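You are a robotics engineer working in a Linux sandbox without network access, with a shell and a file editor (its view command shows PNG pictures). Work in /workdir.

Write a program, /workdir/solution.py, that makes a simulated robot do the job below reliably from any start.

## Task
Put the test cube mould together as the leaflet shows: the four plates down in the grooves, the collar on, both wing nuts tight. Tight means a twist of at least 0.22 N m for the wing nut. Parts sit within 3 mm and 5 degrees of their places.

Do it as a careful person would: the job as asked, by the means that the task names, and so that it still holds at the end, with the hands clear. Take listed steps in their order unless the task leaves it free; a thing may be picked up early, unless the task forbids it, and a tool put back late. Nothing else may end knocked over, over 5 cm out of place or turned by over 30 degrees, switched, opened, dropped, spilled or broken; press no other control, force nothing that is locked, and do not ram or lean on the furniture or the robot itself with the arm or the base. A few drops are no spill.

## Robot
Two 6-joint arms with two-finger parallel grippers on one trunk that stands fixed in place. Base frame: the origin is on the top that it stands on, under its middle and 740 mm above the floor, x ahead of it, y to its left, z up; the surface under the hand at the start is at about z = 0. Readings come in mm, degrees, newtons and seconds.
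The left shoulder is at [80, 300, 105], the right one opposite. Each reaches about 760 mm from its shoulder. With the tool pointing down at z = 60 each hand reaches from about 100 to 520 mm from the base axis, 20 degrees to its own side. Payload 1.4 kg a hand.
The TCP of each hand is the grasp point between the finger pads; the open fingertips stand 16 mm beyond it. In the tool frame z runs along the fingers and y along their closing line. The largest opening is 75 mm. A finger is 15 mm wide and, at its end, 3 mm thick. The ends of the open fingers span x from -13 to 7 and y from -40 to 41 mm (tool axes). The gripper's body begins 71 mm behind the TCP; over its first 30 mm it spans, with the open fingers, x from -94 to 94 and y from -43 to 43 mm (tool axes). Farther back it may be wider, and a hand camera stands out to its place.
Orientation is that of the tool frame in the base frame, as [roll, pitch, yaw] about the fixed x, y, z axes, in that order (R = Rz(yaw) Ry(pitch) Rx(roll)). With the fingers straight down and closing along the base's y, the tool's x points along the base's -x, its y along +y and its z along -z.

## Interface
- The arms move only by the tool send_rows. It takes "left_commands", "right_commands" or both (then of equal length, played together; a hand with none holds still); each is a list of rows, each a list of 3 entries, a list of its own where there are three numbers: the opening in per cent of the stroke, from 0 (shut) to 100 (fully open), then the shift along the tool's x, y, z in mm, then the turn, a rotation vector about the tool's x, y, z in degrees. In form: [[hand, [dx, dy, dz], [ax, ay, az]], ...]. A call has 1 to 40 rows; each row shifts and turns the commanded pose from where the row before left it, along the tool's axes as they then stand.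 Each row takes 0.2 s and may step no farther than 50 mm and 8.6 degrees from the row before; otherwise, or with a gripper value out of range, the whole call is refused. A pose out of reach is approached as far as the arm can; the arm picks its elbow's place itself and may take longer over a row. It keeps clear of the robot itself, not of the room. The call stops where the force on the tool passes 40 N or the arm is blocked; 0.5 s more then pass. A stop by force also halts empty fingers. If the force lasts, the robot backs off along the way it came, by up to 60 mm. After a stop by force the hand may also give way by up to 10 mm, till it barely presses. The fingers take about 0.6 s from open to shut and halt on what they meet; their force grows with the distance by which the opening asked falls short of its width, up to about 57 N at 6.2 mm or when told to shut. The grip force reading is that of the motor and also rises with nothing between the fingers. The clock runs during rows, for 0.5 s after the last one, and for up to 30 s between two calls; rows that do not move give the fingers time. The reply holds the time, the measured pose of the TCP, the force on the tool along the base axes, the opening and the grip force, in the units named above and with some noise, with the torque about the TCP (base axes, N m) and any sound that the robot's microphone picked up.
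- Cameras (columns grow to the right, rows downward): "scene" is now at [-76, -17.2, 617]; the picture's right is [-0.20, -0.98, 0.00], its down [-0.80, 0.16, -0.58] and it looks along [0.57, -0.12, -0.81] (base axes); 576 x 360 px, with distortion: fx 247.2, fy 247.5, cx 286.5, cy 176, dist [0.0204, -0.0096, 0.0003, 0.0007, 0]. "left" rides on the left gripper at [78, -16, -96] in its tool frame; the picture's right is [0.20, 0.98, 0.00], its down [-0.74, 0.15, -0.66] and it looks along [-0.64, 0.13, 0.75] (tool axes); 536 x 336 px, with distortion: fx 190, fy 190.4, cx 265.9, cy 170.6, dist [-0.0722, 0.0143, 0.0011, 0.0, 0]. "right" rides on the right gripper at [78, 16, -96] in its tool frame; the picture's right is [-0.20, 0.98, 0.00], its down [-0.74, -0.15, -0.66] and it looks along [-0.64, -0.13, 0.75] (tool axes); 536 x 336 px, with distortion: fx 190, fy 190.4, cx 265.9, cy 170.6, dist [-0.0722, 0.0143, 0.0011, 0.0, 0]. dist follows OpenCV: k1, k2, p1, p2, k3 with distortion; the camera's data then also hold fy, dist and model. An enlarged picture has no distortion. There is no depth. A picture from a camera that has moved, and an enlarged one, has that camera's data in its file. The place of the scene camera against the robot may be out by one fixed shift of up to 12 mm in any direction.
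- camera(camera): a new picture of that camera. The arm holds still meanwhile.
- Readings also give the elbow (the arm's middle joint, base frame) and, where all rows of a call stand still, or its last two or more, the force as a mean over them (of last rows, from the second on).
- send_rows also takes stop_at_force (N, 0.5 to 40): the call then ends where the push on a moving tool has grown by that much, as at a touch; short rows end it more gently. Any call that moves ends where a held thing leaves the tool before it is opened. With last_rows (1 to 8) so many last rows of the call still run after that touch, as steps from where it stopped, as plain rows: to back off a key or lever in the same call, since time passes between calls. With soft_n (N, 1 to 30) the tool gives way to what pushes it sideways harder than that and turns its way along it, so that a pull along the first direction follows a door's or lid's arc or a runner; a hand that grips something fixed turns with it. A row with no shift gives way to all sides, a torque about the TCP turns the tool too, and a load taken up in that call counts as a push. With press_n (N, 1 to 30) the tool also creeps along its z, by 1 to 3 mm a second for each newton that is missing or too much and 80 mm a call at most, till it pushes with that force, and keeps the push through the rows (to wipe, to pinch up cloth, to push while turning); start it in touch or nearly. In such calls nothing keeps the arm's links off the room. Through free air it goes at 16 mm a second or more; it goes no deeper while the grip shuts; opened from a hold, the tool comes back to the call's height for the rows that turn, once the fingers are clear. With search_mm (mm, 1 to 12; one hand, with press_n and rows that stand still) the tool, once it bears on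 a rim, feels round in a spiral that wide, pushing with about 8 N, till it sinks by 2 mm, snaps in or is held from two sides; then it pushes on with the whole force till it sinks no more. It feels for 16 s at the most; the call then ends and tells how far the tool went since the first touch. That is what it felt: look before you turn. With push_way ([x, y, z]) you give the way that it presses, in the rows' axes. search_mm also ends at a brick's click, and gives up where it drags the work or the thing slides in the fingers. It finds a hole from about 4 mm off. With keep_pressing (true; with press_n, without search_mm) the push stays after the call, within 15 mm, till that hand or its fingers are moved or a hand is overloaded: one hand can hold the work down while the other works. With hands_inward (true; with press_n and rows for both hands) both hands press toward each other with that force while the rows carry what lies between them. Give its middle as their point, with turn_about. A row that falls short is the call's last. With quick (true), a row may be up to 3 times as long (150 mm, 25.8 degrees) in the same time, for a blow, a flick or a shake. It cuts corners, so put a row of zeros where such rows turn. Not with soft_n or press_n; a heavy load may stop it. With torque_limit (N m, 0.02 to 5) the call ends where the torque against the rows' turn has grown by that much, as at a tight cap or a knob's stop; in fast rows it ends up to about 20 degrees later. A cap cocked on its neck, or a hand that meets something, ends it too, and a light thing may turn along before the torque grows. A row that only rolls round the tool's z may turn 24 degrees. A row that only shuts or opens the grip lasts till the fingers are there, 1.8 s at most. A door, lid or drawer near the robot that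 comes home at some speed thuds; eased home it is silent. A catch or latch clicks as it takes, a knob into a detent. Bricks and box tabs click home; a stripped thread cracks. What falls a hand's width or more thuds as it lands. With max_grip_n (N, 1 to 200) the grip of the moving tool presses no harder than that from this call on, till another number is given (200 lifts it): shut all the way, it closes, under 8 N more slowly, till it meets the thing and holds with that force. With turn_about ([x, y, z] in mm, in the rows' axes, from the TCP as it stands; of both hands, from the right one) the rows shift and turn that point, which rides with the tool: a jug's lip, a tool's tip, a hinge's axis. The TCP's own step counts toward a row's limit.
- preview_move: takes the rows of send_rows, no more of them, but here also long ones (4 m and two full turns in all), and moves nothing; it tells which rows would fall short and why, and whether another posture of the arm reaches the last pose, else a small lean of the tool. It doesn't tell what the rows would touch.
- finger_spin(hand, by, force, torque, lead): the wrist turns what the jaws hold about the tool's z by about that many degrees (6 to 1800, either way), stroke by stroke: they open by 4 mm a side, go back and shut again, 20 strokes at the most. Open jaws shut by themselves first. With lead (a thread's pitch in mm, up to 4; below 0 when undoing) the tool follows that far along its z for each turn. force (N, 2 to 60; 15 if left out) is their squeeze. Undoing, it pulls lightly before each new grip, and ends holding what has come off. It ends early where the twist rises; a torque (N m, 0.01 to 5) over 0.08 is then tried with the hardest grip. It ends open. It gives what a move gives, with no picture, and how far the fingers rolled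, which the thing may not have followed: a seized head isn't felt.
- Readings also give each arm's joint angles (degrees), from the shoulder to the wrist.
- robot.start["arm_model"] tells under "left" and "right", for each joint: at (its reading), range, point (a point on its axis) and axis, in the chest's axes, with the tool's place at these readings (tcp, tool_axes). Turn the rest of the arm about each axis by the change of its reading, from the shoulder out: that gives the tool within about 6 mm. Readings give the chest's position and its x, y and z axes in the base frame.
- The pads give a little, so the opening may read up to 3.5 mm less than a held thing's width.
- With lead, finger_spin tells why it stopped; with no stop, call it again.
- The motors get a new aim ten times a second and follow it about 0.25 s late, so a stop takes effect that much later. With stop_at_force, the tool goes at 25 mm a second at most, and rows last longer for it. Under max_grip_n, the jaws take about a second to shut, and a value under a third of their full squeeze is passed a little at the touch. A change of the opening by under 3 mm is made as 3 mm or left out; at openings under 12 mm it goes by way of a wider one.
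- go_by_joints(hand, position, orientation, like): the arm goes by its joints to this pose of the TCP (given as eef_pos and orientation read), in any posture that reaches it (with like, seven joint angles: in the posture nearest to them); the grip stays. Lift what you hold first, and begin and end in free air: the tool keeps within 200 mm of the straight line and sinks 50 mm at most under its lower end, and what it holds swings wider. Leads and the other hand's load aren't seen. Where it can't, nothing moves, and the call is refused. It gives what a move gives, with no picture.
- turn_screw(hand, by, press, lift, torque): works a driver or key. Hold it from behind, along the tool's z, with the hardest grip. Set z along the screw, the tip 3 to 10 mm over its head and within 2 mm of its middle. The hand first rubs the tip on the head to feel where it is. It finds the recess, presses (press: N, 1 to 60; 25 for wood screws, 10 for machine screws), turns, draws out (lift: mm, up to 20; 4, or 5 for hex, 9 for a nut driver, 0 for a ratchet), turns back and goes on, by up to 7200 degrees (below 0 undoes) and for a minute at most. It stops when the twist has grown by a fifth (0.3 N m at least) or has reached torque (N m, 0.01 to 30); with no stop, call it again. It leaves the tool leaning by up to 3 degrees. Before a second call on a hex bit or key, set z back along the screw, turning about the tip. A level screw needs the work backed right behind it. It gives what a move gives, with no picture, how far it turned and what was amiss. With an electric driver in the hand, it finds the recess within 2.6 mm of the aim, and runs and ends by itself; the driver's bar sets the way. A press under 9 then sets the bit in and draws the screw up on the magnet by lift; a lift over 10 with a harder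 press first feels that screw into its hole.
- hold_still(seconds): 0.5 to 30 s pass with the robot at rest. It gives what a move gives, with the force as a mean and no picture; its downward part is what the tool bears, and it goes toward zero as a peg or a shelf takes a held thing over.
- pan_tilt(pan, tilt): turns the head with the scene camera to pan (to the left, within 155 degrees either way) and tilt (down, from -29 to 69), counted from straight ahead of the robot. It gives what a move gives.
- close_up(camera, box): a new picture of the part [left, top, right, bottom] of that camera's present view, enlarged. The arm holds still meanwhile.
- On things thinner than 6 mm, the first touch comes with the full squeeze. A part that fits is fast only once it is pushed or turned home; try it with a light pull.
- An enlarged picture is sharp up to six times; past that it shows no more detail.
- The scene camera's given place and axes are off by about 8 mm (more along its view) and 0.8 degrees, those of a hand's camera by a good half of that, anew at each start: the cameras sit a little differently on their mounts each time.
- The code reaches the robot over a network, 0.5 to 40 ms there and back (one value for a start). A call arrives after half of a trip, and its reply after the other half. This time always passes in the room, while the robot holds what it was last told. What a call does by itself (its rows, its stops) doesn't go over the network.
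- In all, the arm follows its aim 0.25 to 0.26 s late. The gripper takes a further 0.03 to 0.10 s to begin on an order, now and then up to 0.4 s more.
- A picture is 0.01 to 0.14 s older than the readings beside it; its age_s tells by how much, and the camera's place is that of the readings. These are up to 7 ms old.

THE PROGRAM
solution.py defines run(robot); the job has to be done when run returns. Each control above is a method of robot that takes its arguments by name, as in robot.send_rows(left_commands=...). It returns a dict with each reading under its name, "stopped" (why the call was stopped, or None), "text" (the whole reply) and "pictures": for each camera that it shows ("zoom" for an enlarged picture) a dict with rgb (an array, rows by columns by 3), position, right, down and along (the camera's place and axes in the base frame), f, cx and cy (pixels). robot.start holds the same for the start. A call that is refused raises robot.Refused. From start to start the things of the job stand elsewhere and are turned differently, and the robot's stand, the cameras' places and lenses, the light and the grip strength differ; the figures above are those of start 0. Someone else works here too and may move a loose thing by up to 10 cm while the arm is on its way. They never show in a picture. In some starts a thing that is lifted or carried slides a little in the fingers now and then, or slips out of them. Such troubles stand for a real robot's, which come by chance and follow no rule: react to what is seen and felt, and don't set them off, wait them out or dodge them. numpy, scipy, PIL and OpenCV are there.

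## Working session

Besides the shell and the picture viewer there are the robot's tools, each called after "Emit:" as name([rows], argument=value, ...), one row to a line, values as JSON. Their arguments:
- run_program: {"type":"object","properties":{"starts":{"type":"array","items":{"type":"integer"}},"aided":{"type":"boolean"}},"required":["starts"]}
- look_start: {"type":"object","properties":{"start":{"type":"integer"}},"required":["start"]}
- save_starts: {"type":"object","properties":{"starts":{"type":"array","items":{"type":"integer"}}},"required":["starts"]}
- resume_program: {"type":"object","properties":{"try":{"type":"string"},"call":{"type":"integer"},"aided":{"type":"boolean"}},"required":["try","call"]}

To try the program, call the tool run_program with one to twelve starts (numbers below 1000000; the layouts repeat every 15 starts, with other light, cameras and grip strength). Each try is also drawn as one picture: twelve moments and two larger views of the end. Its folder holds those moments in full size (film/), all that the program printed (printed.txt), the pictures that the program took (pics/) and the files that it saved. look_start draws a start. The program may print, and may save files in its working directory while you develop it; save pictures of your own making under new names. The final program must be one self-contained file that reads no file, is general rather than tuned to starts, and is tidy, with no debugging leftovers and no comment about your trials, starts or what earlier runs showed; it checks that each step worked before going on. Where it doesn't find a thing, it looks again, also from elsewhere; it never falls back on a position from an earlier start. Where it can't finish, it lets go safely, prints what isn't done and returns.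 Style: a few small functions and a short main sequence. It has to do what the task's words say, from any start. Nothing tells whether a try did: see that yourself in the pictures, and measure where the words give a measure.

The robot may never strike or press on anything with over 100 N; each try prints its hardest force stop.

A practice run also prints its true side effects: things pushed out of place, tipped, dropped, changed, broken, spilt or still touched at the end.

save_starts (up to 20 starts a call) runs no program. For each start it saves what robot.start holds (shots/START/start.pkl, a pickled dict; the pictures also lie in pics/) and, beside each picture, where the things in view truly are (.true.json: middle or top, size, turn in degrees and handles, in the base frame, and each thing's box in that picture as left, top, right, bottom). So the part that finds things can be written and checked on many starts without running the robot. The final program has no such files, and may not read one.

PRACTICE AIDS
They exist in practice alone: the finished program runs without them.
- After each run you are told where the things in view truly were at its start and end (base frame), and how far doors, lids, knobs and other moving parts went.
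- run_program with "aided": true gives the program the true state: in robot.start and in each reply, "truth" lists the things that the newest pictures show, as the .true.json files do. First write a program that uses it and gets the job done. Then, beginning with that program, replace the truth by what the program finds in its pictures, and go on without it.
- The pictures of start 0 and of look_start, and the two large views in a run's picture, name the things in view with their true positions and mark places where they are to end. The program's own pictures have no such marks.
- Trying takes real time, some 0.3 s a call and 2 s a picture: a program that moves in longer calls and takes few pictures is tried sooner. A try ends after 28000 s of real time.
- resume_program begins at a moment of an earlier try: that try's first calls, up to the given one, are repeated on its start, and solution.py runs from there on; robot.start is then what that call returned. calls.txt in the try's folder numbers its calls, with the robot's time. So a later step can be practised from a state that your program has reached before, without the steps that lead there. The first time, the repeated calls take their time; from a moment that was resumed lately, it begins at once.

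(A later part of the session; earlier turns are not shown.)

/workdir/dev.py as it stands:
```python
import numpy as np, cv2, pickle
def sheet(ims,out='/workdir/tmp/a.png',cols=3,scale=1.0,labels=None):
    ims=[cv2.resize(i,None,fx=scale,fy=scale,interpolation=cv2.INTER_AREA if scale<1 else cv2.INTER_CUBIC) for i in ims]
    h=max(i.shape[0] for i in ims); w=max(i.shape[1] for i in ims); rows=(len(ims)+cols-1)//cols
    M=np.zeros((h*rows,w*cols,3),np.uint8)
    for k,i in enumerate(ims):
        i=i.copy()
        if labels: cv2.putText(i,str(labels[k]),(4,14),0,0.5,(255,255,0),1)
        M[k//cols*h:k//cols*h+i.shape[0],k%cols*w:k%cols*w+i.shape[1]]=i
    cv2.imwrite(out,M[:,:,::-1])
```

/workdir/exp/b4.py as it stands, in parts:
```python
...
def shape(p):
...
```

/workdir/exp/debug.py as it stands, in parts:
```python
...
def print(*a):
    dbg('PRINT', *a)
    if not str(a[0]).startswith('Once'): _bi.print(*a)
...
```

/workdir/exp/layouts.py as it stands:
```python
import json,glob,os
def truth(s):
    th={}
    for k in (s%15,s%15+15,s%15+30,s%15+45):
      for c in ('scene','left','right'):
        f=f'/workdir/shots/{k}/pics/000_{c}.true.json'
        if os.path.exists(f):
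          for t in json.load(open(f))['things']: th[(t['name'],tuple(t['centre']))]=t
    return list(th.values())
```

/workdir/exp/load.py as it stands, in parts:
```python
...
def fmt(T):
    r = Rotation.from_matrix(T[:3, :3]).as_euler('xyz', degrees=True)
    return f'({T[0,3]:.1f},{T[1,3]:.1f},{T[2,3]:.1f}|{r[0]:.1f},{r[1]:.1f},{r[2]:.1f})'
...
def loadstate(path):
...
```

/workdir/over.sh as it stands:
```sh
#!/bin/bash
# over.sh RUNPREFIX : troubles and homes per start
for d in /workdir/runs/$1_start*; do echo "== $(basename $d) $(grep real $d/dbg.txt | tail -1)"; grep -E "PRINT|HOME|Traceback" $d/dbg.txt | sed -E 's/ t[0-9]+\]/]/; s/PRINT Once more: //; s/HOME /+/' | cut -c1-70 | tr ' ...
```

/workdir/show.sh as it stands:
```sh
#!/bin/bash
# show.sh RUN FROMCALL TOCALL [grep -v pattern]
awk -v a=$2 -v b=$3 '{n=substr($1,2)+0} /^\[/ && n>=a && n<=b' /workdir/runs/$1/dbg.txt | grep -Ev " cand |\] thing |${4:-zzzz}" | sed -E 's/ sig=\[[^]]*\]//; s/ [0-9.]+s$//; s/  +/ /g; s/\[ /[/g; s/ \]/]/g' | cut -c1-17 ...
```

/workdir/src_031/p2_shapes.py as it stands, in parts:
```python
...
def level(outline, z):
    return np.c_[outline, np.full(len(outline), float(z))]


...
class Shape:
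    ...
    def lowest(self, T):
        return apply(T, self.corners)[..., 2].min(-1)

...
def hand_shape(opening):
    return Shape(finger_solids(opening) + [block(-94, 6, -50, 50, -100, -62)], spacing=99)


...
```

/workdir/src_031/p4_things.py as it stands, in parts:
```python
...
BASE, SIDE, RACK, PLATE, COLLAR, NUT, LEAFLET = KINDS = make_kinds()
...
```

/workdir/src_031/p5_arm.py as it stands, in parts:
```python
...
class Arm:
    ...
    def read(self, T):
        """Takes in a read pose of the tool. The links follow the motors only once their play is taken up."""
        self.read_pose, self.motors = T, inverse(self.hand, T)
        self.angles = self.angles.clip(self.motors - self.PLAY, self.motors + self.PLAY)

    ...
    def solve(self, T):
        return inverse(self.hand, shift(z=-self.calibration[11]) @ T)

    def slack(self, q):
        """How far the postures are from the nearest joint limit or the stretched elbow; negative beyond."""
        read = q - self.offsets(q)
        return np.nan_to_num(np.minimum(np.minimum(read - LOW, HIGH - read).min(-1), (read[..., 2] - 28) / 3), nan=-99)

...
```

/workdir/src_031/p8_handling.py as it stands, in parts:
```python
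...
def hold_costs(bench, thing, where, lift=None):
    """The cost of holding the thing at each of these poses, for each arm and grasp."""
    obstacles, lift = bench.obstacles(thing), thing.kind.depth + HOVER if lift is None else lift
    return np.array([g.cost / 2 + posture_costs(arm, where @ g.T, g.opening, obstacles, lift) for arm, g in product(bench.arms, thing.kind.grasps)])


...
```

Emit:
run_program(starts=[45,46,48,49,50,51,52,68,69,41,43,59])

```text
start 45: the program ran to its end; ended at 2262 s after 832 calls; force stops 0; side effects: none; picture: runs/031_start45/film.png
truly, at the start (base frame, mm): mould base middle [312.0, 25.0, 44.0], turned 99.0 degrees; grooved side middle [115.0, 43.0, 25.0], turned -85.0 degrees; grooved side middle [363.0, 349.0, 25.0], turned 5.0 degrees; cross plate middle [235.0, -224.0, 29.0], turned -90.0 degrees; cross plate middle [235.0, -268.0, 29.0], turned -90.0 degrees; cross plate middle [235.0, -312.0, 29.0], turned -90.0 degrees; cross plate middle [235.0, -356.0, 29.0], turned -90.0 degrees; filling collar middle [456.0, -260.0, 10.0], turned 87.0 degrees; wing nut middle [122.0, 212.0, 8.0], turned -79.0 degrees; wing nut middle [501.0, 101.0, 8.0], turned -107.0 degrees; leaflet middle [673.0, 77.0, 133.0], turned -87.0 degrees
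truly, at the end (base frame, mm): mould base middle [312.0, 25.0, 44.0], turned 99.0 degrees; grooved side middle [283.0, 20.0, 33.0], turned 99.0 degrees; grooved side middle [341.0, 30.0, 33.0], turned -81.0 degrees; cross plate middle [307.0, 52.0, 33.0], turned -81.0 degrees; cross plate middle [316.0, -3.0, 33.0], turned -81.0 degrees; cross plate middle [299.0, 108.0, 33.0], turned -81.0 degrees; cross plate middle [325.0, -58.0, 33.0], turned -81.0 degrees; filling collar middle [312.0, 24.0, 68.0], turned -81.0 degrees; wing nut middle [216.0, 213.0, 7.0], turned -67.0 degrees; wing nut middle [293.0, 143.0, 90.0], turned 55.0 degrees
Giving up: too much has gone wrong. Not done: 1 x nut, tightening the nuts

start 46: the program ran to its end; ended at 2318 s after 852 calls; force stops 0; side effects: none; picture: runs/031_start46/film.png
truly, at the start (base frame, mm): mould base middle [350.0, 245.0, 44.0], turned 172.0 degrees; grooved side middle [325.0, 475.0, 25.0], turned -89.0 degrees; grooved side middle [141.0, 479.0, 25.0], turned 9.0 degrees; cross plate middle [235.0, -24.0, 29.0], turned -90.0 degrees; cross plate middle [235.0, -68.0, 29.0], turned -90.0 degrees; cross plate middle [235.0, -112.0, 29.0], turned -90.0 degrees; cross plate middle [235.0, -156.0, 29.0], turned -90.0 degrees; filling collar middle [428.0, 11.0, 10.0], turned -122.0 degrees; wing nut middle [491.0, 385.0, 8.0], turned 50.0 degrees; wing nut middle [437.0, 435.0, 8.0], turned 85.0 degrees; leaflet middle [672.0, 149.0, 133.0], turned -86.0 degrees
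truly, at the end (base frame, mm): mould base middle [350.0, 245.0, 44.0], turned 172.0 degrees; grooved side middle [346.0, 216.0, 33.0], turned 172.0 degrees; grooved side middle [354.0, 274.0, 33.0], turned -8.0 degrees; cross plate middle [322.0, 248.0, 33.0], turned 172.0 degrees; cross plate middle [433.0, 234.0, 33.0], turned -8.0 degrees; cross plate middle [378.0, 241.0, 33.0], turned 172.0 degrees; cross plate middle [267.0, 256.0, 33.0], turned 172.0 degrees; filling collar middle [350.0, 246.0, 68.0], turned 172.0 degrees; wing nut middle [231.0, 261.0, 90.0], turned 81.0 degrees; wing nut middle [391.0, 73.0, 7.0], turned -29.0 degrees; leaflet middle [672.0, 149.0, 133.0], turned -86.0 degrees
Giving up: too much has gone wrong. Not done: 1 x nut, tightening the nuts

start 48: the program ran to its end; ended at 2497 s after 966 calls; force stops 0; side effects: none; picture: runs/031_start48/film.png
truly, at the start (base frame, mm): mould base middle [166.0, 89.0, 44.0], turned -100.0 degrees; grooved side middle [331.0, 433.0, 25.0], turned -86.0 degrees; grooved side middle [495.0, 287.0, 25.0], turned -79.0 degrees; cross plate middle [235.0, -124.0, 29.0], turned -90.0 degrees; cross plate middle [235.0, -168.0, 29.0], turned -90.0 degrees; cross plate middle [235.0, -212.0, 29.0], turned -90.0 degrees; cross plate middle [235.0, -256.0, 29.0], turned -90.0 degrees; filling collar middle [351.0, 84.0, 10.0], turned -114.0 degrees; wing nut middle [351.0, 257.0, 8.0], turned 131.0 degrees; wing nut middle [196.0, 326.0, 8.0], turned 89.0 degrees; leaflet middle [675.0, 12.0, 133.0], turned -89.0 degrees
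truly, at the end (base frame, mm): mould base middle [165.0, 88.0, 44.0], turned -101.0 degrees; grooved side middle [194.0, 82.0, 33.0], turned -101.0 degrees; grooved side middle [136.0, 93.0, 33.0], turned 80.0 degrees; cross plate middle [170.0, 115.0, 33.0], turned -101.0 degrees; cross plate middle [180.0, 170.0, 33.0], turned -100.0 degrees; cross plate middle [150.0, 5.0, 33.0], turned 80.0 degrees; cross plate middle [160.0, 60.0, 33.0], turned 80.0 degrees; filling collar middle [165.0, 88.0, 68.0], turned 79.0 degrees; wing nut middle [143.0, -30.0, 90.0], turned -77.0 degrees; wing nut middle [187.0, 206.0, 90.0], turned 67.0 degrees
The mould is together and both nuts are tight.

start 49: the program ran to its end; ended at 1774 s after 725 calls; force stops 0; side effects: none; picture: runs/031_start49/film.png
truly, at the start (base frame, mm): mould base middle [214.0, 20.0, 44.0], turned -86.0 degrees; grooved side middle [365.0, 277.0, 25.0], turned -1.0 degrees; grooved side middle [216.0, 352.0, 25.0], turned -93.0 degrees; cross plate middle [235.0, -224.0, 29.0], turned -90.0 degrees; cross plate middle [235.0, -268.0, 29.0], turned -90.0 degrees; cross plate middle [235.0, -312.0, 29.0], turned -90.0 degrees; cross plate middle [235.0, -356.0, 29.0], turned -90.0 degrees; filling collar middle [439.0, -203.0, 10.0], turned -73.0 degrees; wing nut middle [413.0, 43.0, 8.0], turned -116.0 degrees; wing nut middle [353.0, 200.0, 8.0], turned 118.0 degrees; leaflet middle [664.0, 71.0, 133.0], turned -92.0 degrees
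truly, at the end (base frame, mm): mould base middle [213.0, 19.0, 44.0], turned -86.0 degrees; grooved side middle [243.0, 21.0, 33.0], turned -86.0 degrees; grooved side middle [184.0, 17.0, 33.0], turned 94.0 degrees; cross plate middle [207.0, 103.0, 33.0], turned -86.0 degrees; cross plate middle [211.0, 47.0, 33.0], turned 94.0 degrees; cross plate middle [220.0, -65.0, 33.0], turned -85.0 degrees; cross plate middle [216.0, -9.0, 33.0], turned -86.0 degrees; filling collar middle [213.0, 19.0, 68.0], turned 94.0 degrees; wing nut middle [204.0, 139.0, 90.0], turned 68.0 degrees; wing nut middle [222.0, -101.0, 90.0], turned -70.0 degrees
The mould is together and both nuts are tight.

start 50: the program ran to its end; ended at 2069 s after 808 calls; force stops 0; side effects: none; picture: runs/031_start50/film.png
truly, at the start (base frame, mm): mould base middle [267.0, 290.0, 44.0], turned -93.0 degrees; grooved side middle [439.0, 664.0, 25.0], turned -116.0 degrees; grooved side middle [31.0, 590.0, 25.0], turned 123.0 degrees; cross plate middle [235.0, 76.0, 29.0], turned -90.0 degrees; cross plate middle [235.0, 32.0, 29.0], turned -90.0 degrees; cross plate middle [235.0, -12.0, 29.0], turned -90.0 degrees; cross plate middle [235.0, -56.0, 29.0], turned -90.0 degrees; filling collar middle [458.0, 122.0, 10.0], turned -72.0 degrees; wing nut middle [410.0, 378.0, 8.0], turned 174.0 degrees; leaflet middle [681.0, 346.0, 133.0], turned -91.0 degrees
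truly, at the end (base frame, mm): mould base middle [268.0, 289.0, 44.0], turned -92.0 degrees; grooved side middle [238.0, 290.0, 33.0], turned 88.0 degrees; grooved side middle [297.0, 288.0, 33.0], turned -92.0 degrees; cross plate middle [269.0, 317.0, 33.0], turned -92.0 degrees; cross plate middle [267.0, 261.0, 33.0], turned -92.0 degrees; cross plate middle [265.0, 205.0, 33.0], turned -92.0 degrees; cross plate middle [271.0, 373.0, 33.0], turned -92.0 degrees; filling collar middle [268.0, 290.0, 68.0], turned 88.0 degrees; wing nut middle [263.0, 169.0, 90.0], turned 145.0 degrees; wing nut middle [428.0, 472.0, 7.0], turned 157.0 degrees; leaflet middle [681.0, 346.0, 133.0], turned -91.0 degrees
Giving up: too much has gone wrong. Not done: 1 x nut, tightening the nuts

start 51: the program ran to its end; ended at 2737 s after 1128 calls; force stops 0; side effects: none; picture: runs/031_start51/film.png
truly, at the start (base frame, mm): mould base middle [340.0, -79.0, 44.0], turned 117.0 degrees; grooved side middle [123.0, 98.0, 25.0], turned 134.0 degrees; grooved side middle [0.0, -142.0, 25.0], turned 58.0 degrees; cross plate middle [466.0, -346.0, 29.0], turned -45.0 degrees; cross plate middle [497.0, -377.0, 29.0], turned -45.0 degrees; cross plate middle [528.0, -408.0, 29.0], turned -45.0 degrees; filling collar middle [666.0, -278.0, 10.0], turned -73.0 degrees; wing nut middle [221.0, 66.0, 8.0], turned 153.0 degrees; wing nut middle [354.0, 126.0, 8.0], turned -76.0 degrees; leaflet middle [609.0, 149.0, 133.0], turned -44.0 degrees
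truly, at the end (base frame, mm): mould base middle [339.0, -79.0, 44.0], turned 117.0 degrees; grooved side middle [313.0, -92.0, 33.0], turned 117.0 degrees; grooved side middle [366.0, -65.0, 33.0], turned -63.0 degrees; cross plate middle [327.0, -54.0, 33.0], turned -63.0 degrees; cross plate middle [301.0, -4.0, 33.0], turned -63.0 degrees; cross plate middle [352.0, -104.0, 33.0], turned -63.0 degrees; cross plate middle [378.0, -153.0, 33.0], turned -63.0 degrees; filling collar middle [339.0, -79.0, 68.0], turned -63.0 degrees; wing nut middle [394.0, -186.0, 90.0], turned 29.0 degrees; wing nut middle [285.0, 28.0, 90.0], turned 44.0 degrees; leaflet middle [609.0, 149.0, 133.0], turned -44.0 degrees
The mould is together and both nuts are tight.

start 52: the program ran to its end; ended at 2251 s after 987 calls; force stops 0; side effects: none; picture: runs/031_start52/film.png
truly, at the start (base frame, mm): mould base middle [380.0, -42.0, 44.0], turned -27.0 degrees; grooved side middle [257.0, 191.0, 25.0], turned -117.0 degrees; grooved side middle [132.0, 27.0, 25.0], turned 92.0 degrees; cross plate middle [235.0, -224.0, 29.0], turned -90.0 degrees; cross plate middle [235.0, -268.0, 29.0], turned -90.0 degrees; cross plate middle [235.0, -312.0, 29.0], turned -90.0 degrees; cross plate middle [235.0, -356.0, 29.0], turned -90.0 degrees; filling collar middle [434.0, -328.0, 10.0], turned 3.0 degrees; wing nut middle [418.0, 273.0, 8.0], turned -8.0 degrees; wing nut middle [385.0, 115.0, 8.0], turned -147.0 degrees; leaflet middle [649.0, -51.0, 133.0], turned -88.0 degrees
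truly, at the end (base frame, mm): mould base middle [380.0, -41.0, 44.0], turned -27.0 degrees; grooved side middle [394.0, -15.0, 33.0], turned -27.0 degrees; grooved side middle [367.0, -67.0, 33.0], turned 153.0 degrees; cross plate middle [405.0, -54.0, 33.0], turned -27.0 degrees; cross plate middle [355.0, -28.0, 33.0], turned -27.0 degrees; cross plate middle [455.0, -79.0, 33.0], turned 153.0 degrees; cross plate middle [306.0, -2.0, 33.0], turned -27.0 degrees; filling collar middle [380.0, -41.0, 68.0], turned -27.0 degrees; wing nut middle [487.0, -96.0, 90.0], turned -13.0 degrees; wing nut middle [273.0, 14.0, 90.0], turned -46.0 degrees
The mould is together and both nuts are tight.

start 68: the program ran to its end; ended at 1921 s after 772 calls; force stops 0; side effects: none; picture: runs/031_start68/film.png
truly, at the start (base frame, mm): mould base middle [337.0, 234.0, 45.0], turned 76.0 degrees; grooved side middle [-89.0, 182.0, 25.0], turned -99.0 degrees; grooved side middle [187.0, -36.0, 25.0], turned 70.0 degrees; cross plate middle [416.0, 395.0, 29.0], turned 45.0 degrees; cross plate middle [448.0, 426.0, 29.0], turned 45.0 degrees; cross plate middle [479.0, 457.0, 29.0], turned 45.0 degrees; cross plate middle [510.0, 489.0, 29.0], turned 45.0 degrees; filling collar middle [273.0, 438.0, 10.0], turned 37.0 degrees; wing nut middle [149.0, 304.0, 8.0], turned -135.0 degrees; leaflet middle [-105.0, 496.0, 133.0], turned 47.0 degrees
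truly, at the end (base frame, mm): mould base middle [334.0, 240.0, 45.0], turned 78.0 degrees; grooved side middle [305.0, 246.0, 34.0], turned 78.0 degrees; grooved side middle [363.0, 234.0, 34.0], turned -102.0 degrees; cross plate middle [316.0, 158.0, 33.0], turned 78.0 degrees; cross plate middle [352.0, 321.0, 35.0], turned 78.0 degrees; filling collar middle [334.0, 239.0, 69.0], turned 78.0 degrees; wing nut middle [308.0, 122.0, 90.0], turned 137.0 degrees; wing nut middle [167.0, 300.0, 7.0], turned -155.0 degrees; leaflet middle [-105.0, 496.0, 133.0], turned 47.0 degrees
Giving up: too much has gone wrong. Not done: 1 x nut, tightening the nuts
The left hand is not clear yet: the left arm fell short of its aim
The left hand is not clear yet: the left arm fell short of its aim
The left hand is not clear yet: the left arm fell short of its aim

start 69: the program ran to its end; ended at 1997 s after 759 calls; force stops 0; side effects: none; picture: runs/031_start69/film.png
truly, at the start (base frame, mm): mould base middle [268.0, -175.0, 44.0], turned 13.0 degrees; grooved side middle [333.0, 182.0, 25.0], turned -70.0 degrees; grooved side middle [218.0, 154.0, 25.0], turned -94.0 degrees; cross plate middle [235.0, -324.0, 29.0], turned -90.0 degrees; cross plate middle [235.0, -368.0, 29.0], turned -90.0 degrees; filling collar middle [446.0, -395.0, 10.0], turned 16.0 degrees; wing nut middle [231.0, -46.0, 8.0], turned 67.0 degrees; wing nut middle [90.0, 74.0, 8.0], turned 163.0 degrees; leaflet middle [667.0, -65.0, 133.0], turned -91.0 degrees
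truly, at the end (base frame, mm): mould base middle [267.0, -175.0, 44.0], turned 13.0 degrees; grooved side middle [261.0, -146.0, 33.0], turned 13.0 degrees; grooved side middle [274.0, -204.0, 33.0], turned -167.0 degrees; cross plate middle [185.0, -194.0, 33.0], turned -167.0 degrees; cross plate middle [240.0, -182.0, 33.0], turned -167.0 degrees; cross plate middle [349.0, -157.0, 33.0], turned -167.0 degrees; cross plate middle [295.0, -170.0, 33.0], turned -167.0 degrees; filling collar middle [267.0, -176.0, 68.0], turned 13.0 degrees; wing nut middle [226.0, 18.0, 7.0], turned -57.0 degrees; wing nut middle [384.0, -149.0, 90.0], turned 29.0 degrees
Giving up: too much has gone wrong. Not done: 1 x nut, tightening the nuts

start 41: the program ran to its end; ended at 2563 s after 1032 calls; force stops 0; side effects: none; picture: runs/031_start41/film.png
truly, at the start (base frame, mm): mould base middle [369.0, 36.0, 44.0], turned 173.0 degrees; grooved side middle [292.0, 466.0, 25.0], turned 158.0 degrees; grooved side middle [382.0, 251.0, 25.0], turned -167.0 degrees; cross plate middle [235.0, -124.0, 29.0], turned -90.0 degrees; cross plate middle [235.0, -168.0, 29.0], turned -90.0 degrees; cross plate middle [235.0, -212.0, 29.0], turned -90.0 degrees; cross plate middle [235.0, -256.0, 29.0], turned -90.0 degrees; filling collar middle [421.0, -219.0, 10.0], turned 10.0 degrees; wing nut middle [408.0, 346.0, 8.0], turned -86.0 degrees; wing nut middle [223.0, 360.0, 8.0], turned 106.0 degrees; leaflet middle [637.0, 126.0, 133.0], turned -88.0 degrees
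truly, at the end (base frame, mm): mould base middle [369.0, 36.0, 44.0], turned 173.0 degrees; grooved side middle [373.0, 65.0, 33.0], turned -7.0 degrees; grooved side middle [366.0, 7.0, 33.0], turned 173.0 degrees; cross plate middle [453.0, 26.0, 33.0], turned -7.0 degrees; cross plate middle [397.0, 33.0, 33.0], turned -6.0 degrees; cross plate middle [286.0, 46.0, 33.0], turned -7.0 degrees; cross plate middle [342.0, 40.0, 33.0], turned -7.0 degrees; filling collar middle [370.0, 37.0, 68.0], turned -7.0 degrees; wing nut middle [489.0, 22.0, 90.0], turned -39.0 degrees; wing nut middle [250.0, 50.0, 90.0], turned -34.0 degrees; leaflet middle [637.0, 126.0, 133.0], turned -88.0 degrees
The mould is together and both nuts are tight.

start 43: the program ran to its end; ended at 3159 s after 1243 calls; force stops 0; side effects: none; picture: runs/031_start43/film.png
truly, at the start (base frame, mm): mould base middle [208.0, -39.0, 44.0], turned -45.0 degrees; grooved side middle [306.0, 254.0, 25.0], turned -87.0 degrees; grooved side middle [246.0, 295.0, 25.0], turned 99.0 degrees; cross plate middle [235.0, -224.0, 29.0], turned -90.0 degrees; cross plate middle [235.0, -268.0, 29.0], turned -90.0 degrees; cross plate middle [235.0, -312.0, 29.0], turned -90.0 degrees; cross plate middle [235.0, -356.0, 29.0], turned -90.0 degrees; filling collar middle [486.0, -340.0, 10.0], turned 157.0 degrees; wing nut middle [382.0, 296.0, 8.0], turned -174.0 degrees; wing nut middle [414.0, 162.0, 8.0], turned -63.0 degrees; leaflet middle [582.0, -16.0, 133.0], turned -100.0 degrees
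truly, at the end (base frame, mm): mould base middle [214.0, -47.0, 44.0], turned -46.0 degrees; grooved side middle [193.0, -67.0, 33.0], turned 134.0 degrees; grooved side middle [235.0, -26.0, 33.0], turned -46.0 degrees; cross plate middle [156.0, 13.0, 33.0], turned -46.0 degrees; cross plate middle [195.0, -27.0, 33.0], turned -46.0 degrees; cross plate middle [273.0, -107.0, 33.0], turned -46.0 degrees; cross plate middle [234.0, -66.0, 33.0], turned -45.0 degrees; filling collar middle [214.0, -47.0, 68.0], turned -46.0 degrees; wing nut middle [298.0, -132.0, 90.0], turned -87.0 degrees; wing nut middle [130.0, 39.0, 90.0], turned -82.0 degrees
solution.py:1511: UserWarning: Gimbal lock detected. Setting third angle to zero since it is not possible to uniquely determine all angles.
  merit, fit = Inquest([testimony for testimony, _ in testimonies], thing.shape, bench.cover(arm, thing), centres).verdict(thing.kind.twin)
The mould is together and both nuts are tight.

start 59: the program ran to its end; ended at 2224 s after 844 calls; force stops 0; side effects: none; picture: runs/031_start59/film.png
truly, at the start (base frame, mm): mould base middle [258.0, -81.0, 44.0], turned 3.0 degrees; grooved side middle [272.0, 29.0, 25.0], turned -11.0 degrees; grooved side middle [333.0, 212.0, 25.0], turned 78.0 degrees; cross plate middle [235.0, -324.0, 29.0], turned -90.0 degrees; cross plate middle [235.0, -368.0, 29.0], turned -90.0 degrees; cross plate middle [235.0, -456.0, 29.0], turned -90.0 degrees; filling collar middle [455.0, -413.0, 10.0], turned 89.0 degrees; wing nut middle [179.0, 198.0, 8.0], turned -158.0 degrees; wing nut middle [419.0, 174.0, 8.0], turned -34.0 degrees; leaflet middle [593.0, 20.0, 133.0], turned -81.0 degrees
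truly, at the end (base frame, mm): mould base middle [258.0, -80.0, 44.0], turned 3.0 degrees; grooved side middle [256.0, -51.0, 33.0], turned 3.0 degrees; grooved side middle [259.0, -110.0, 33.0], turned -178.0 degrees; cross plate middle [342.0, -77.0, 33.0], turned -177.0 degrees; cross plate middle [286.0, -79.0, 33.0], turned 3.0 degrees; cross plate middle [230.0, -82.0, 33.0], turned 3.0 degrees; cross plate middle [174.0, -84.0, 33.0], turned 3.0 degrees; filling collar middle [258.0, -80.0, 68.0], turned 2.0 degrees; wing nut middle [55.0, -43.0, 7.0], turned 8.0 degrees; wing nut middle [378.0, -75.0, 90.0], turned 34.0 degrees
Giving up: too much has gone wrong. Not done: 1 x nut, tightening the nuts
```

```bash
cd /workdir; ./over.sh 031 | sed -E 's/the (left|right) arm/\1/g; s/the nut/nut/g'
```

```text
== 031_start41 [1032 t2563] real 2528s
[64] +side [94] +side [128] +plate [144] the plate slipped out of the fingers [229] +plate [263] +plate [295] +plate [314] the collar slipped out of the fingers [366] +collar [560] +nut [941] +nut [1030] PRINT The mould is together and both nuts are tight. 
== 031_start43 [1243 t3159] real 3557s
[70] +side [102] +side [135] +plate [165] +plate [195] +plate [220] +plate [254] +collar [432] +nut [439] nut is not where it was [614] nut is not found [640] nut is not where it was [767] no way found to move nut [936] nut slipped out of the fingers [1156] +nut [1241] PRINT The mould is together and both nuts are tight. 
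== 031_start45 [832 t2262] real 2336s
[109] +side [140] +side [183] +plate [214] +plate [254] +plate [307] +plate [340] +collar [512] +nut [548] no way found to move nut [566] no way found to move nut [586] no way found to move nut [602] no way found to move nut [618] no way found to move nut [635] no way found to move nut [656] no way found to move nut [677] no way found to move nut [706] right fell short of its aim [713] right fell short of its aim [720] right fell short of its aim [726] right fell short of its aim [774] nut was not caught [790] no way found to move nut [810] no way found to move nut [830] no way found to move nut [831] PRINT Giving up: too much has gone wrong. Not done: 1 x nut, tig 
== 031_start46 [852 t2318] real 2439s
[108] +side [138] +side [172] +plate [205] +plate [234] +plate [267] +plate [305] +collar [366] nut was not caught [383] no way found to move nut [401] no way found to move nut [418] no way found to move nut [431] right fell short of its aim [448] no way found to move nut [466] no way found to move nut [482] no way found to move nut [498] no way found to move nut [511] no way found to move nut [532] no way found to move nut [734] +nut [783] no way found to move nut [799] no way found to move nut [814] no way found to move nut [833] no way found to move nut [849] no way found to move nut [850] PRINT Giving up: too much has gone wrong. Not done: 1 x nut, tig 
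== 031_start48 [966 t2497] real 2895s
[59] +side [92] +side [123] +plate [210] +plate [243] +plate [261] the plate slipped out of the fingers [293] the plate slipped out of the fingers [448] +plate [482] +collar [655] +nut [701] nut slipped out of the fingers [882] +nut [965] PRINT The mould is together and both nuts are tight. 
== 031_start49 [725 t1774] real 1964s
[57] +side [86] +side [119] +plate [150] +plate [182] +plate [210] +plate [244] +collar [427] +nut [628] +nut [723] PRINT The mould is together and both nuts are tight. 
== 031_start50 [808 t2069] real 2400s
[83] +side [117] +side [146] +plate [173] +plate [202] +plate [232] +plate [269] +collar [465] +nut [548] nut slipped out of the fingers [584] nut slipped out of the fingers [627] no way found to move nut [640] no way found to move nut [652] no way found to move nut [667] no way found to move nut [682] no way found to move nut [696] no way found to move nut [709] no way found to move nut [722] no way found to move nut [736] no way found to move nut [750] no way found to move nut [764] no way found to move nut [778] no way found to move nut [793] no way found to move nut [806] no way found to move nut [807] PRINT Giving up: too much has gone wrong. Not done: 1 x nut, tig 
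== 031_start51 [1128 t2737] real 3119s
[60] +side [104] +side [135] +plate [166] +plate [249] +plate [294] +plate [638] +collar [838] +nut [1038] +nut [1126] PRINT The mould is together and both nuts are tight. 
== 031_start52 [987 t2251] real 2547s
[83] +side [114] +side [161] +plate [203] +plate [231] +plate [330] +plate [359] +collar [529] +nut [894] +nut [985] PRINT The mould is together and both nuts are tight. 
== 031_start59 [844 t2224] real 2452s
[78] +side [107] +side [136] +plate [166] +plate [220] +plate [250] +plate [286] +collar [556] +nut [599] no way found to move nut [613] no way found to move nut [626] no way found to move nut [642] no way found to move nut [659] no way found to move nut [673] no way found to move nut [688] no way found to move nut [703] no way found to move nut [715] no way found to move nut [730] no way found to move nut [745] no way found to move nut [757] no way found to move nut [770] no way found to move nut [784] no way found to move nut [798] no way found to move nut [840] nut slipped out of the fingers [842] PRINT Giving up: too much has gone wrong. Not done: 1 x nut, tig 
== 031_start68 [772 t1921] real 2110s
[126] +side [156] +side [191] left cannot reach that far [205] the plate is not where it was [299] +plate [327] +plate [372] +plate [429] +plate [464] +collar [664] +nut [731] no way found to move nut [738] left fell short of its aim [740] left fell short of its aim [742] left fell short of its aim [744] left fell short of its aim [746] left fell short of its aim [748] left fell short of its aim [750] left fell short of its aim [752] left fell short of its aim [754] left fell short of its aim [756] left fell short of its aim [758] left fell short of its aim [760] left fell short of its aim [762] left fell short of its aim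 [764] left fell short of its aim [766] left fell short of its aim [766] PRINT Giving up: too much has gone wrong. Not done: 1 x nut, tig [768] PRINT The left hand is not clear yet: left fell short of [770] PRINT The left hand is not clear yet: left fell short of [772] PRINT The left hand is not clear yet: left fell short of 
== 031_start69 [759 t1997] real 2286s
[79] +side [135] +side [166] +plate [200] +plate [229] +plate [256] +plate [289] +collar [478] +nut [518] no way found to move nut [534] no way found to move nut [548] no way found to move nut [561] no way found to move nut [580] no way found to move nut [593] no way found to move nut [612] no way found to move nut [626] no way found to move nut [645] no way found to move nut [660] no way found to move nut [676] no way found to move nut [693] no way found to move nut [710] no way found to move nut [725] no way found to move nut [742] no way found to move nut [757] no way found to move nut [758] PRINT Giving up: too much has gone wrong. Not done: 1 x nut, tig 
```

```bash
cd /workdir && ./show.sh 031_start69 478 562 'fit#|swing|traces| line |settle' | head -60; echo; ./show.sh 031_start59 556 615 'fit#|swing|traces| line |settle' | head -40
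```

```text
[478 t1160] HOME nut
[478 t1160] PLAN 20.8 pick right nut(214.7,-42.6,7.7|89.3,0.3,69.3) g17
[479 t1164] grip right 52 -> 51.7 force 0.1
[491 t1186] TOUCH aim 1.0000000000000018 at 1.8
[492 t1188] grip right 0 -> 38.0 force 51.6
[494 t1190] held moved [-0.1 0.1 0.1 -0.8 -1.1 2.] w 38.0
[494 t1190] PLAN 17.7 set_down right (229.7,30.4,8.0|90.0,0.0,-57.6)
[496 t1202] held moved [0. 0.1 -0. 0. -0.3 0.4] w 38.0
[501 t1209] TOUCH aim -2.0 at 0.7
[501 t1209] RELEASE right (229.7,30.4,8.0|90.0,0.0,-57.6)
[502 t1211] grip right 52 -> 51.7 force 0.0
[503 t1214] HUNT nut(229.7,30.4,8.0|90.0,0.0,-57.6)
[518 t1247] VERDICT#187 at [215.8 20.8 12.] merit 0.79 score 0.67 (225.3,29.5,10.7|-111.9,-1.5,123.6) mid [216.1 23.5 6.3]
[518 t1247] hunt gives 
[518 t1247] PLAN drag nut(225.3,29.5,10.7|-111.9,-1.5,123.6) 
[518 t1247] TROUBLE no way found to move the nut
[518 t1247] PRINT Once more: no way found to move the nut
[519 t1262] HUNT nut(225.3,29.5,10.7|-111.9,-1.5,123.6)
[534 t1284] VERDICT#191 at [217.4 22.9 12.] merit 0.77 score 0.67 (225.6,26.6,11.3|-113.4,-0.5,123.3) mid [216.5 20.7 6.6]
[534 t1284] hunt gives 
[534 t1284] PLAN drag nut(225.6,26.6,11.3|-113.4,-0.5,123.3) 
[534 t1284] TROUBLE no way found to move the nut
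[534 t1284] PRINT Once more: no way found to move the nut
[535 t1303] HUNT nut(225.6,26.6,11.3|-113.4,-0.5,123.3)
[548 t1323] VERDICT#193 at [217.5 22.6 12.] merit 0.99 score 0.70 (226.7,26.6,10.8|-113.6,1.0,123.4) mid [217.6 20.6 6.]
[548 t1323] hunt gives 
[548 t1323] PLAN drag nut(226.7,26.6,10.8|-113.6,1.0,123.4) 
[548 t1323] TROUBLE no way found to move the nut
[548 t1323] PRINT Once more: no way found to move the nut
[549 t1342] HUNT nut(226.7,26.6,10.8|-113.6,1.0,123.4)
[561 t1359] VERDICT#194 at [217.6 22.5 12.] merit 0.82 score 0.65 (224.5,24.8,11.1|-111.6,-0.9,123.7) mid [215.2 18.8 6.7]
[561 t1359] hunt gives 
[561 t1359] PLAN drag nut(224.5,24.8,11.1|-111.6,-0.9,123.7) 
[561 t1359] TROUBLE no way found to move the nut
[561 t1359] PRINT Once more: no way found to move the nut
[562 t1380] HUNT nut(224.5,24.8,11.1|-111.6,-0.9,123.7)

[556 t1330] HOME nut
[556 t1330] PLAN 21.7 pick right nut(176.3,190.3,7.9|90.0,3.5,-154.3) g22
[557 t1336] grip right 52 -> 51.7 force 0.0
[571 t1358] TOUCH aim -3.5 at -0.9
[572 t1360] grip right 0 -> 38.1 force 56.4
[574 t1362] held moved [1.9 0.1 1.1 -0.3 -0. 2.] w 37.7
[574 t1362] PLAN 17.7 set_down right (294.6,100.2,8.0|90.0,0.0,153.4)
[576 t1372] held moved [0.2 0. 0. -0. 0.9 0.1] w 37.7
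[583 t1381] TOUCH aim -2.0 at -0.1
[583 t1381] RELEASE right (294.6,100.2,8.0|90.0,0.0,153.4)
[584 t1382] grip right 52 -> 52.0 force 0.0
[585 t1385] HUNT nut(294.6,100.2,8.0|90.0,0.0,153.4)
[599 t1422] VERDICT#206 at [301.3 112.5 12.] merit 1.04 score 0.68 (297.1,104.7,11.0|-113.9,0.7,-27.6) mid [302. 114.3 6.2]
[599 t1422] hunt gives 
[599 t1422] PLAN drag nut(297.1,104.7,11.0|-113.9,0.7,-27.6) 
[599 t1422] TROUBLE no way found to move the nut
[599 t1422] PRINT Once more: no way found to move the nut
[600 t1441] HUNT nut(297.1,104.7,11.0|-113.9,0.7,-27.6)
[613 t1464] VERDICT#208 at [305. 113.8 12.] merit 0.93 score 0.70 (295.4,105.3,11.0|-113.4,1.1,-27.6) mid [300.3 114.9 6.3]
[613 t1464] hunt gives 
[613 t1464] PLAN drag nut(295.4,105.3,11.0|-113.4,1.1,-27.6) 
[613 t1464] TROUBLE no way found to move the nut
[613 t1464] PRINT Once more: no way found to move the nut
[614 t1483] HUNT nut(295.4,105.3,11.0|-113.4,1.1,-27.6)
```

```bash
cd /workdir && grep -n "def posture_costs" -A16 src_028/p8_handling.py; grep -n "Kind('nut'" -A3 src_028/p4_things.py; grep -n "def nut_shape" -A12 src/p2_shapes.py; grep -h VERDICT runs/028_*/dbg.txt runs/031_*/dbg.txt | awk '{for(i=1;i<=NF;i++) if($i ~ /^\(/) print $i}' | awk -F'[|,)]' '{printf "%d ", $4}' ; echo; grep -h -A3 "set_down" runs/028_*/dbg.txt | grep -E "set_down" | cut -c1-100
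```

```text
6:def posture_costs(arm, tools, opening, obstacles, lift):
7-    """How awkward it is to have the tool at each of these poses, and lift higher; infinite where it cannot be."""
8-    low, high = arm.solve(tools), arm.solve(drawn_back(tools, lift))
9-    slack = np.minimum(arm.slack(low), arm.slack(high))
10-    costs, good = np.full(len(tools), np.inf), (slack > .5) & (np.abs(tools[:, 2, 1]) < .88)
11-    if good.any():
12-        gaps = clearance(arm, np.r_[low[good], high[good]], hand_balls(arm.hand, opening), obstacles, True, 15).reshape(2, -1).min(0)
13-        costs[good] = np.where(gaps > 0, np.maximum(7 - slack[good], 0)**2 / 8 + np.maximum(9 - gaps, 0)**2 / 14, np.inf)
14-    return costs
15-
16-
17-def hold_costs(bench, thing, where, lift=None):
18-    """The cost of holding the thing at each of these poses, for each arm and grasp."""
19-    obstacles, lift = bench.obstacles(thing), thing.kind.depth + HOVER if lift is None else lift
20-    return np.array([g.cost / 2 + posture_costs(arm, where @ g.T, g.opening, obstacles, lift) for arm, g in product(bench.arms, thing.kind.grasps)])
21-
22-
84:        Kind('nut', 2, 'metal', nut, Pattern.of('metal', nut, 8, 2.5, 5, shift(0, 12, 8) @ turn(x=90)),
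85-             grasps(WING_TIPS, range(-130, 131, 13), NUT_SPAN, 13, 0, True) + grasps(HUB, LEANS, 16, 16, 1, True), 14, 2,
86-             [turn(x=tilt) for tilt in (0, 16, 28, 28, 90)]),
87-        Kind('leaflet', 1, 'paper', LEAFLET_SHAPE, Pattern('paper', slope(np.linspace(-195, 195, 14), page), np.r_[
129:def nut_shape():
130-    """Stands on its hub with the wings along x."""
131-    wing = [(6.7, 1.7), (14.1, 4.7), (19.5, 13.5), (19.5, 20.6), (16, 23.7), (10.9, 22.6), (6.7, 11.5)]
132-    return Shape([prism(arc(0, 0, 8), 0, 10.7, arc(0, 0, 7.5))] + both([prism(wing, -1.3, 1.3)[..., [0, 2, 1]]]),
133-                 [level(arc(0, 0, 5.2), 10.7), level(arc(0, 0, 5.2), 0)[::-1]], .8)
134-
135-
136-def finger_solids(opening):
137-    """Both fingers in the tool frame, in three sections from the tips back."""
138-    cuts = [level(rectangle(back, 7.1, opening / 2 + gap, opening / 2 + gap + thick), z) for z, back, gap, thick in
139-            ((16, -4.5, -.1, 3), (-10.9, -28.8, .75, 6.9), (-35, -50, 2.3, 15.2), (-66, -94, 3, 33))]
140-    return both([np.array(pair) for pair in zip(cuts, cuts[1:])], 1)
141-
-113 -109 180 1 -176 -109 -111 -114 0 -90 -90 -90 0 0 -169 176 180 177 -91 -1 0 -123 0 0 180 0 0 -180 -86 90 0 -101 -119 157 0 85 0 -175 -122 -90 175 -180 -90 -153 -90 97 -86 -134 102 -124 -114 -79 -90 -90 0 0 -112 -112 -112 -111 -113 -112 -114 -112 -112 -88 -114 -114 -114 -89 -112 -112 -112 -112 -112 -112 -113 -112 -112 -112 -114 -114 -114 -114 -112 90 90 -90 0 -113 -90 -90 12 -180 -114 -113 -113 -112 -112 -113 -113 -113 -113 -113 -113 -113 -114 -113 0 0 0 0 0 0 0 0 0 -113 -113 -114 -114 -114 -112 -113 -113 -113 -112 -114 -113 -113 -113 -113 -115 -90 -85 -115 -111 -113 -113 -111 -113 -112 -112 -113 -112 -112 -112 -113 -112 -113 -113 -112 
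[94 t238] PLAN 8.0 set_down left (364.7,339.3,0.0|0.0,0.0,-97.8) 18.4s
[265 t731] PLAN 9.2 set_down right (221.0,-59.2,0.0|0.0,0.0,123.5) 26.2s
[328 t867] PLAN 17.7 set_down left (274.5,37.5,8.0|90.0,0.0,148.9) 18.3s
[335 t965] PLAN 8.7 set_down right (307.7,-340.4,0.0|0.0,0.0,-76.4) 8.5s
[197 t532] PLAN 8.4 set_down right (318.6,-162.5,0.0|0.0,0.0,-38.4) 49.1s
[258 t718] PLAN 9.2 set_down right (386.8,-240.0,0.0|0.0,0.0,-60.4) 28.4s
[89 t229] PLAN 8.0 set_down left (267.1,81.7,0.0|0.0,0.0,153.7) 11.3s
[253 t643] PLAN 8.7 set_down right (340.5,8.5,0.0|0.0,0.0,-50.2) 22.1s
[201 t541] PLAN 9.4 set_down right (308.8,29.6,0.0|0.0,0.0,-40.4) 46.7s
```

```bash
cd /workdir && cat > exp/t2.py <<'EOF'
exec(open('exp/load.py').read())
b=loadstate('031_start69/states/0519_*')
t=b.lost[0]; b.lost=[]; b.things.append(t)
print(fmt(t.T),fmt(t.level),t.shape.lowest(t.T),dict(t.tries).values())
hc=hold_costs(b,t,t.level[None])[:,0]
for k,(arm,g) in enumerate(product(b.arms,NUT.grasps)):
    T=t.level@g.T
    tilt=np.degrees(np.arccos(-T[2,2]))
    if tilt<50: print(arm.hand,k%len(NUT.grasps),f'tilt {tilt:.0f} lowest {hand_shape(g.opening).lowest(T):.1f} cost {hc[k]:.1f} slack {arm.slack(arm.solve(T)):.1f}')
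EOF
python3 - < exp/t2.py
```

```text
(225.3,29.5,10.7|-111.9,-1.5,123.6) (225.3,29.6,10.7|-111.9,-0.0,123.6) -0.2190645694522324 dict_values([1])
left 0 tilt 18 lowest -1.2 cost 2.2 slack 28.5
left 1 tilt 5 lowest -0.1 cost 1.9 slack 28.2
left 2 tilt 8 lowest -0.4 cost 1.7 slack 27.5
left 3 tilt 21 lowest -1.5 cost inf slack 26.4
left 4 tilt 34 lowest -2.3 cost inf slack 24.9
left 5 tilt 47 lowest -14.7 cost inf slack 22.1
left 36 tilt 47 lowest -2.4 cost inf slack -3.8
left 37 tilt 34 lowest -2.0 cost inf slack 7.8
left 38 tilt 21 lowest -1.3 cost 1.5 slack 17.2
left 39 tilt 8 lowest -0.3 cost 1.7 slack 25.2
left 40 tilt 5 lowest -0.1 cost 1.9 slack 28.7
left 41 tilt 18 lowest -1.3 cost inf slack 28.5
right 0 tilt 18 lowest -1.2 cost inf slack -31.9
right 1 tilt 5 lowest -0.1 cost inf slack -27.2
right 2 tilt 8 lowest -0.4 cost inf slack -23.1
right 3 tilt 21 lowest -1.5 cost inf slack -19.9
right 4 tilt 34 lowest -2.3 cost inf slack -18.5
right 5 tilt 47 lowest -14.7 cost inf slack -19.6
right 36 tilt 47 lowest -2.4 cost inf slack 35.6
right 37 tilt 34 lowest -2.0 cost inf slack 33.0
right 38 tilt 21 lowest -1.3 cost 1.5 slack 28.7
right 39 tilt 8 lowest -0.3 cost 1.7 slack 24.0
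right 40 tilt 5 lowest -0.1 cost 1.9 slack 18.9
right 41 tilt 18 lowest -1.3 cost inf slack 7.7
```

```bash
cd /workdir && ./show.sh 031_start68 664 745 'fit#|traces| line |settle' | cut -c1-260 | head -70; grep -m3 "out of reach" runs/031_start68/dbg.txt
```

```text
[664 t1712] HOME nut
[664 t1712] PLAN drag nut(168.6,292.6,7.8|89.2,-0.4,-136.4) 
[665 t1718] grip left 0 -> 0.0 force 41.4
[667 t1727] swing left n=1 to [13.9 -29.4 130.6 82.9 111.6 67.1] miss [-1.3 -0.4 -0.1 -0.7 0. -1.3]
[669 t1730] swing left n=1 to [11.9 -19.2 137.9 73.2 110.1 64.5] miss [-0.5 -0.2 -0.1 0.1 1. -0.6]
[681 t1744] TOUCH aim -8.0 at -4.6
[683 t1751] HUNT nut(234.5,302.4,8.2|89.5,0.3,-136.7)
[684 t1758] swing left n=1 to [-49.7 -32.9 135.5 64.3 62. 62.2] miss [1.7 0.8 -0.3 -0. 0.2 2.2]
[687 t1764] swing left n=1 to [-12.8 -10. 116.6 70.5 64.5 10.2] miss [-0.8 0.2 -0.6 1. -1.1 -1.5]
[692 t1775] swing left n=2 to [0.1 -16.1 120.4 79.6 93.2 -54.3] miss [-0.3 -0.4 0.8 -0.5 -0.1 -0.2]
[696 t1786] swing left n=3 to [8.8 -49.3 126. 80.6 91.4 47.2] miss [-2.8 -0.5 0.3 -0. -1.7 -2.4]
[699 t1786] VERDICT#261 at [164.6 297.6 12.] merit 0.81 score 0.67 (170.3,288.8,7.8|-85.2,16.1,35.3) mid [163.7 298.6 8.7]
[699 t1786] hunt gives 
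[699 t1786] PLAN drag nut(170.3,288.8,7.8|-85.2,16.1,35.3) 
[700 t1802] grip left 0 -> 0.0 force 41.4
[701 t1806] swing left n=1 to [-1.9 -23.5 128.4 83.2 96.5 49.1] miss [0.9 0.2 -0.4 -0.1 1.5 1.1]
[703 t1808] swing left n=1 to [-3.4 -11. 135.3 73.6 96.1 46.4] miss [0.4 -0. -0.4 0.1 1.3 0.7]
[714 t1821] TOUCH aim -8.0 at -4.3
[716 t1828] HUNT nut(223.8,318.7,6.6|-88.7,18.5,34.3)
[717 t1833] swing left n=1 to [-50.6 -13.4 111.3 74.9 62.2 50.2] miss [2. 0. -0.5 -0.5 0.4 2.1]
[720 t1837] swing left n=1 to [-36.7 -16.7 136.9 68.8 76.9 57.2] miss [-0.6 0.3 -0.6 0.7 -0.8 -0.5]
[723 t1841] swing left n=1 to [-28.5 -51.3 129.3 73. 71.3 41.1] miss [-0.8 -0.1 1. -0.6 -0.5 -1.4]
[728 t1855] swing left n=3 to [38.6 -36.5 130.2 70.6 101.9 -43.5] miss [-1.7 -1.2 0.7 0.1 -1.3 -1.4]
[731 t1855] VERDICT#266 at [180. 294.9 12.] merit 0.99 score 0.68 (181.9,286.3,11.4|-115.3,-0.4,23.2) mid [177.8 296.2 6.4]
[731 t1855] hunt gives 
[731 t1855] PLAN drag nut(181.9,286.3,11.4|-115.3,-0.4,23.2) 
[731 t1855] TROUBLE no way found to move the nut
[731 t1855] PRINT Once more: no way found to move the nut
[732 t1877] swing left n=1 to [38.2 -35.2 114. 82.8 101.6 -43.7] miss [-1. -0.1 0.1 -0.4 -1.2 -0.8]
[732 t1877] HUNT nut(181.9,286.3,11.4|-115.3,-0.4,23.2)
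[735 t1891] swing left n=2 to [-34.1 -72.4 129.5 78.9 88.6 89.] miss [175.6 24.7 2.3 54.5 3.9 -182.9]
[738 t1892] text: send_rows left hand out of reach, approached as far as the arm can: row 1 (row 1: joint 4 at its end (1 is at the shoulder); short by 12.0 mm and 3.0 de
[738 t1892] TROUBLE the left arm fell short of its aim
[738 t1892] PRINT Once more: the left arm fell short of its aim
[738 t1892] HUNT nut(181.9,286.3,11.4|-115.3,-0.4,23.2)
[740 t1894] text: send_rows left hand out of reach, approached as far as the arm can: row 1 (row 1: joint 4 at its end (1 is at the shoulder); short by 27.0 mm and 7.0 de
[740 t1894] TROUBLE the left arm fell short of its aim
[740 t1894] PRINT Once more: the left arm fell short of its aim
[740 t1894] HUNT nut(181.9,286.3,11.4|-115.3,-0.4,23.2)
[742 t1895] text: send_rows left hand out of reach, approached as far as the arm can: row 1 (row 1: joint 4 at its end (1 is at the shoulder); short by 28.0 mm and 7.0 de
[742 t1895] TROUBLE the left arm fell short of its aim
[742 t1895] PRINT Once more: the left arm fell short of its aim
[742 t1895] HUNT nut(181.9,286.3,11.4|-115.3,-0.4,23.2)
[744 t1897] text: send_rows left hand out of reach, approached as far as the arm can: row 1 (row 1: joint 4 at its end (1 is at the shoulder); short by 29.0 mm and 7.0 de
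[744 t1897] TROUBLE the left arm fell short of its aim
[744 t1897] PRINT Once more: the left arm fell short of its aim
[744 t1897] HUNT nut(181.9,286.3,11.4|-115.3,-0.4,23.2)
[738 t1892]    text: send_rows left hand out of reach, approached as far as the arm can: row 1 (row 1: joint 4 at its end (1 is at the shoulder); short by 12.0 mm and 3.0 degrees)
[740 t1894]    text: send_rows left hand out of reach, approached as far as the arm can: row 1 (row 1: joint 4 at its end (1 is at the shoulder); short by 27.0 mm and 7.0 degrees)
[742 t1895]    text: send_rows left hand out of reach, approached as far as the arm can: row 1 (row 1: joint 4 at its end (1 is at the shoulder); short by 28.0 mm and 7.0 degrees)
```

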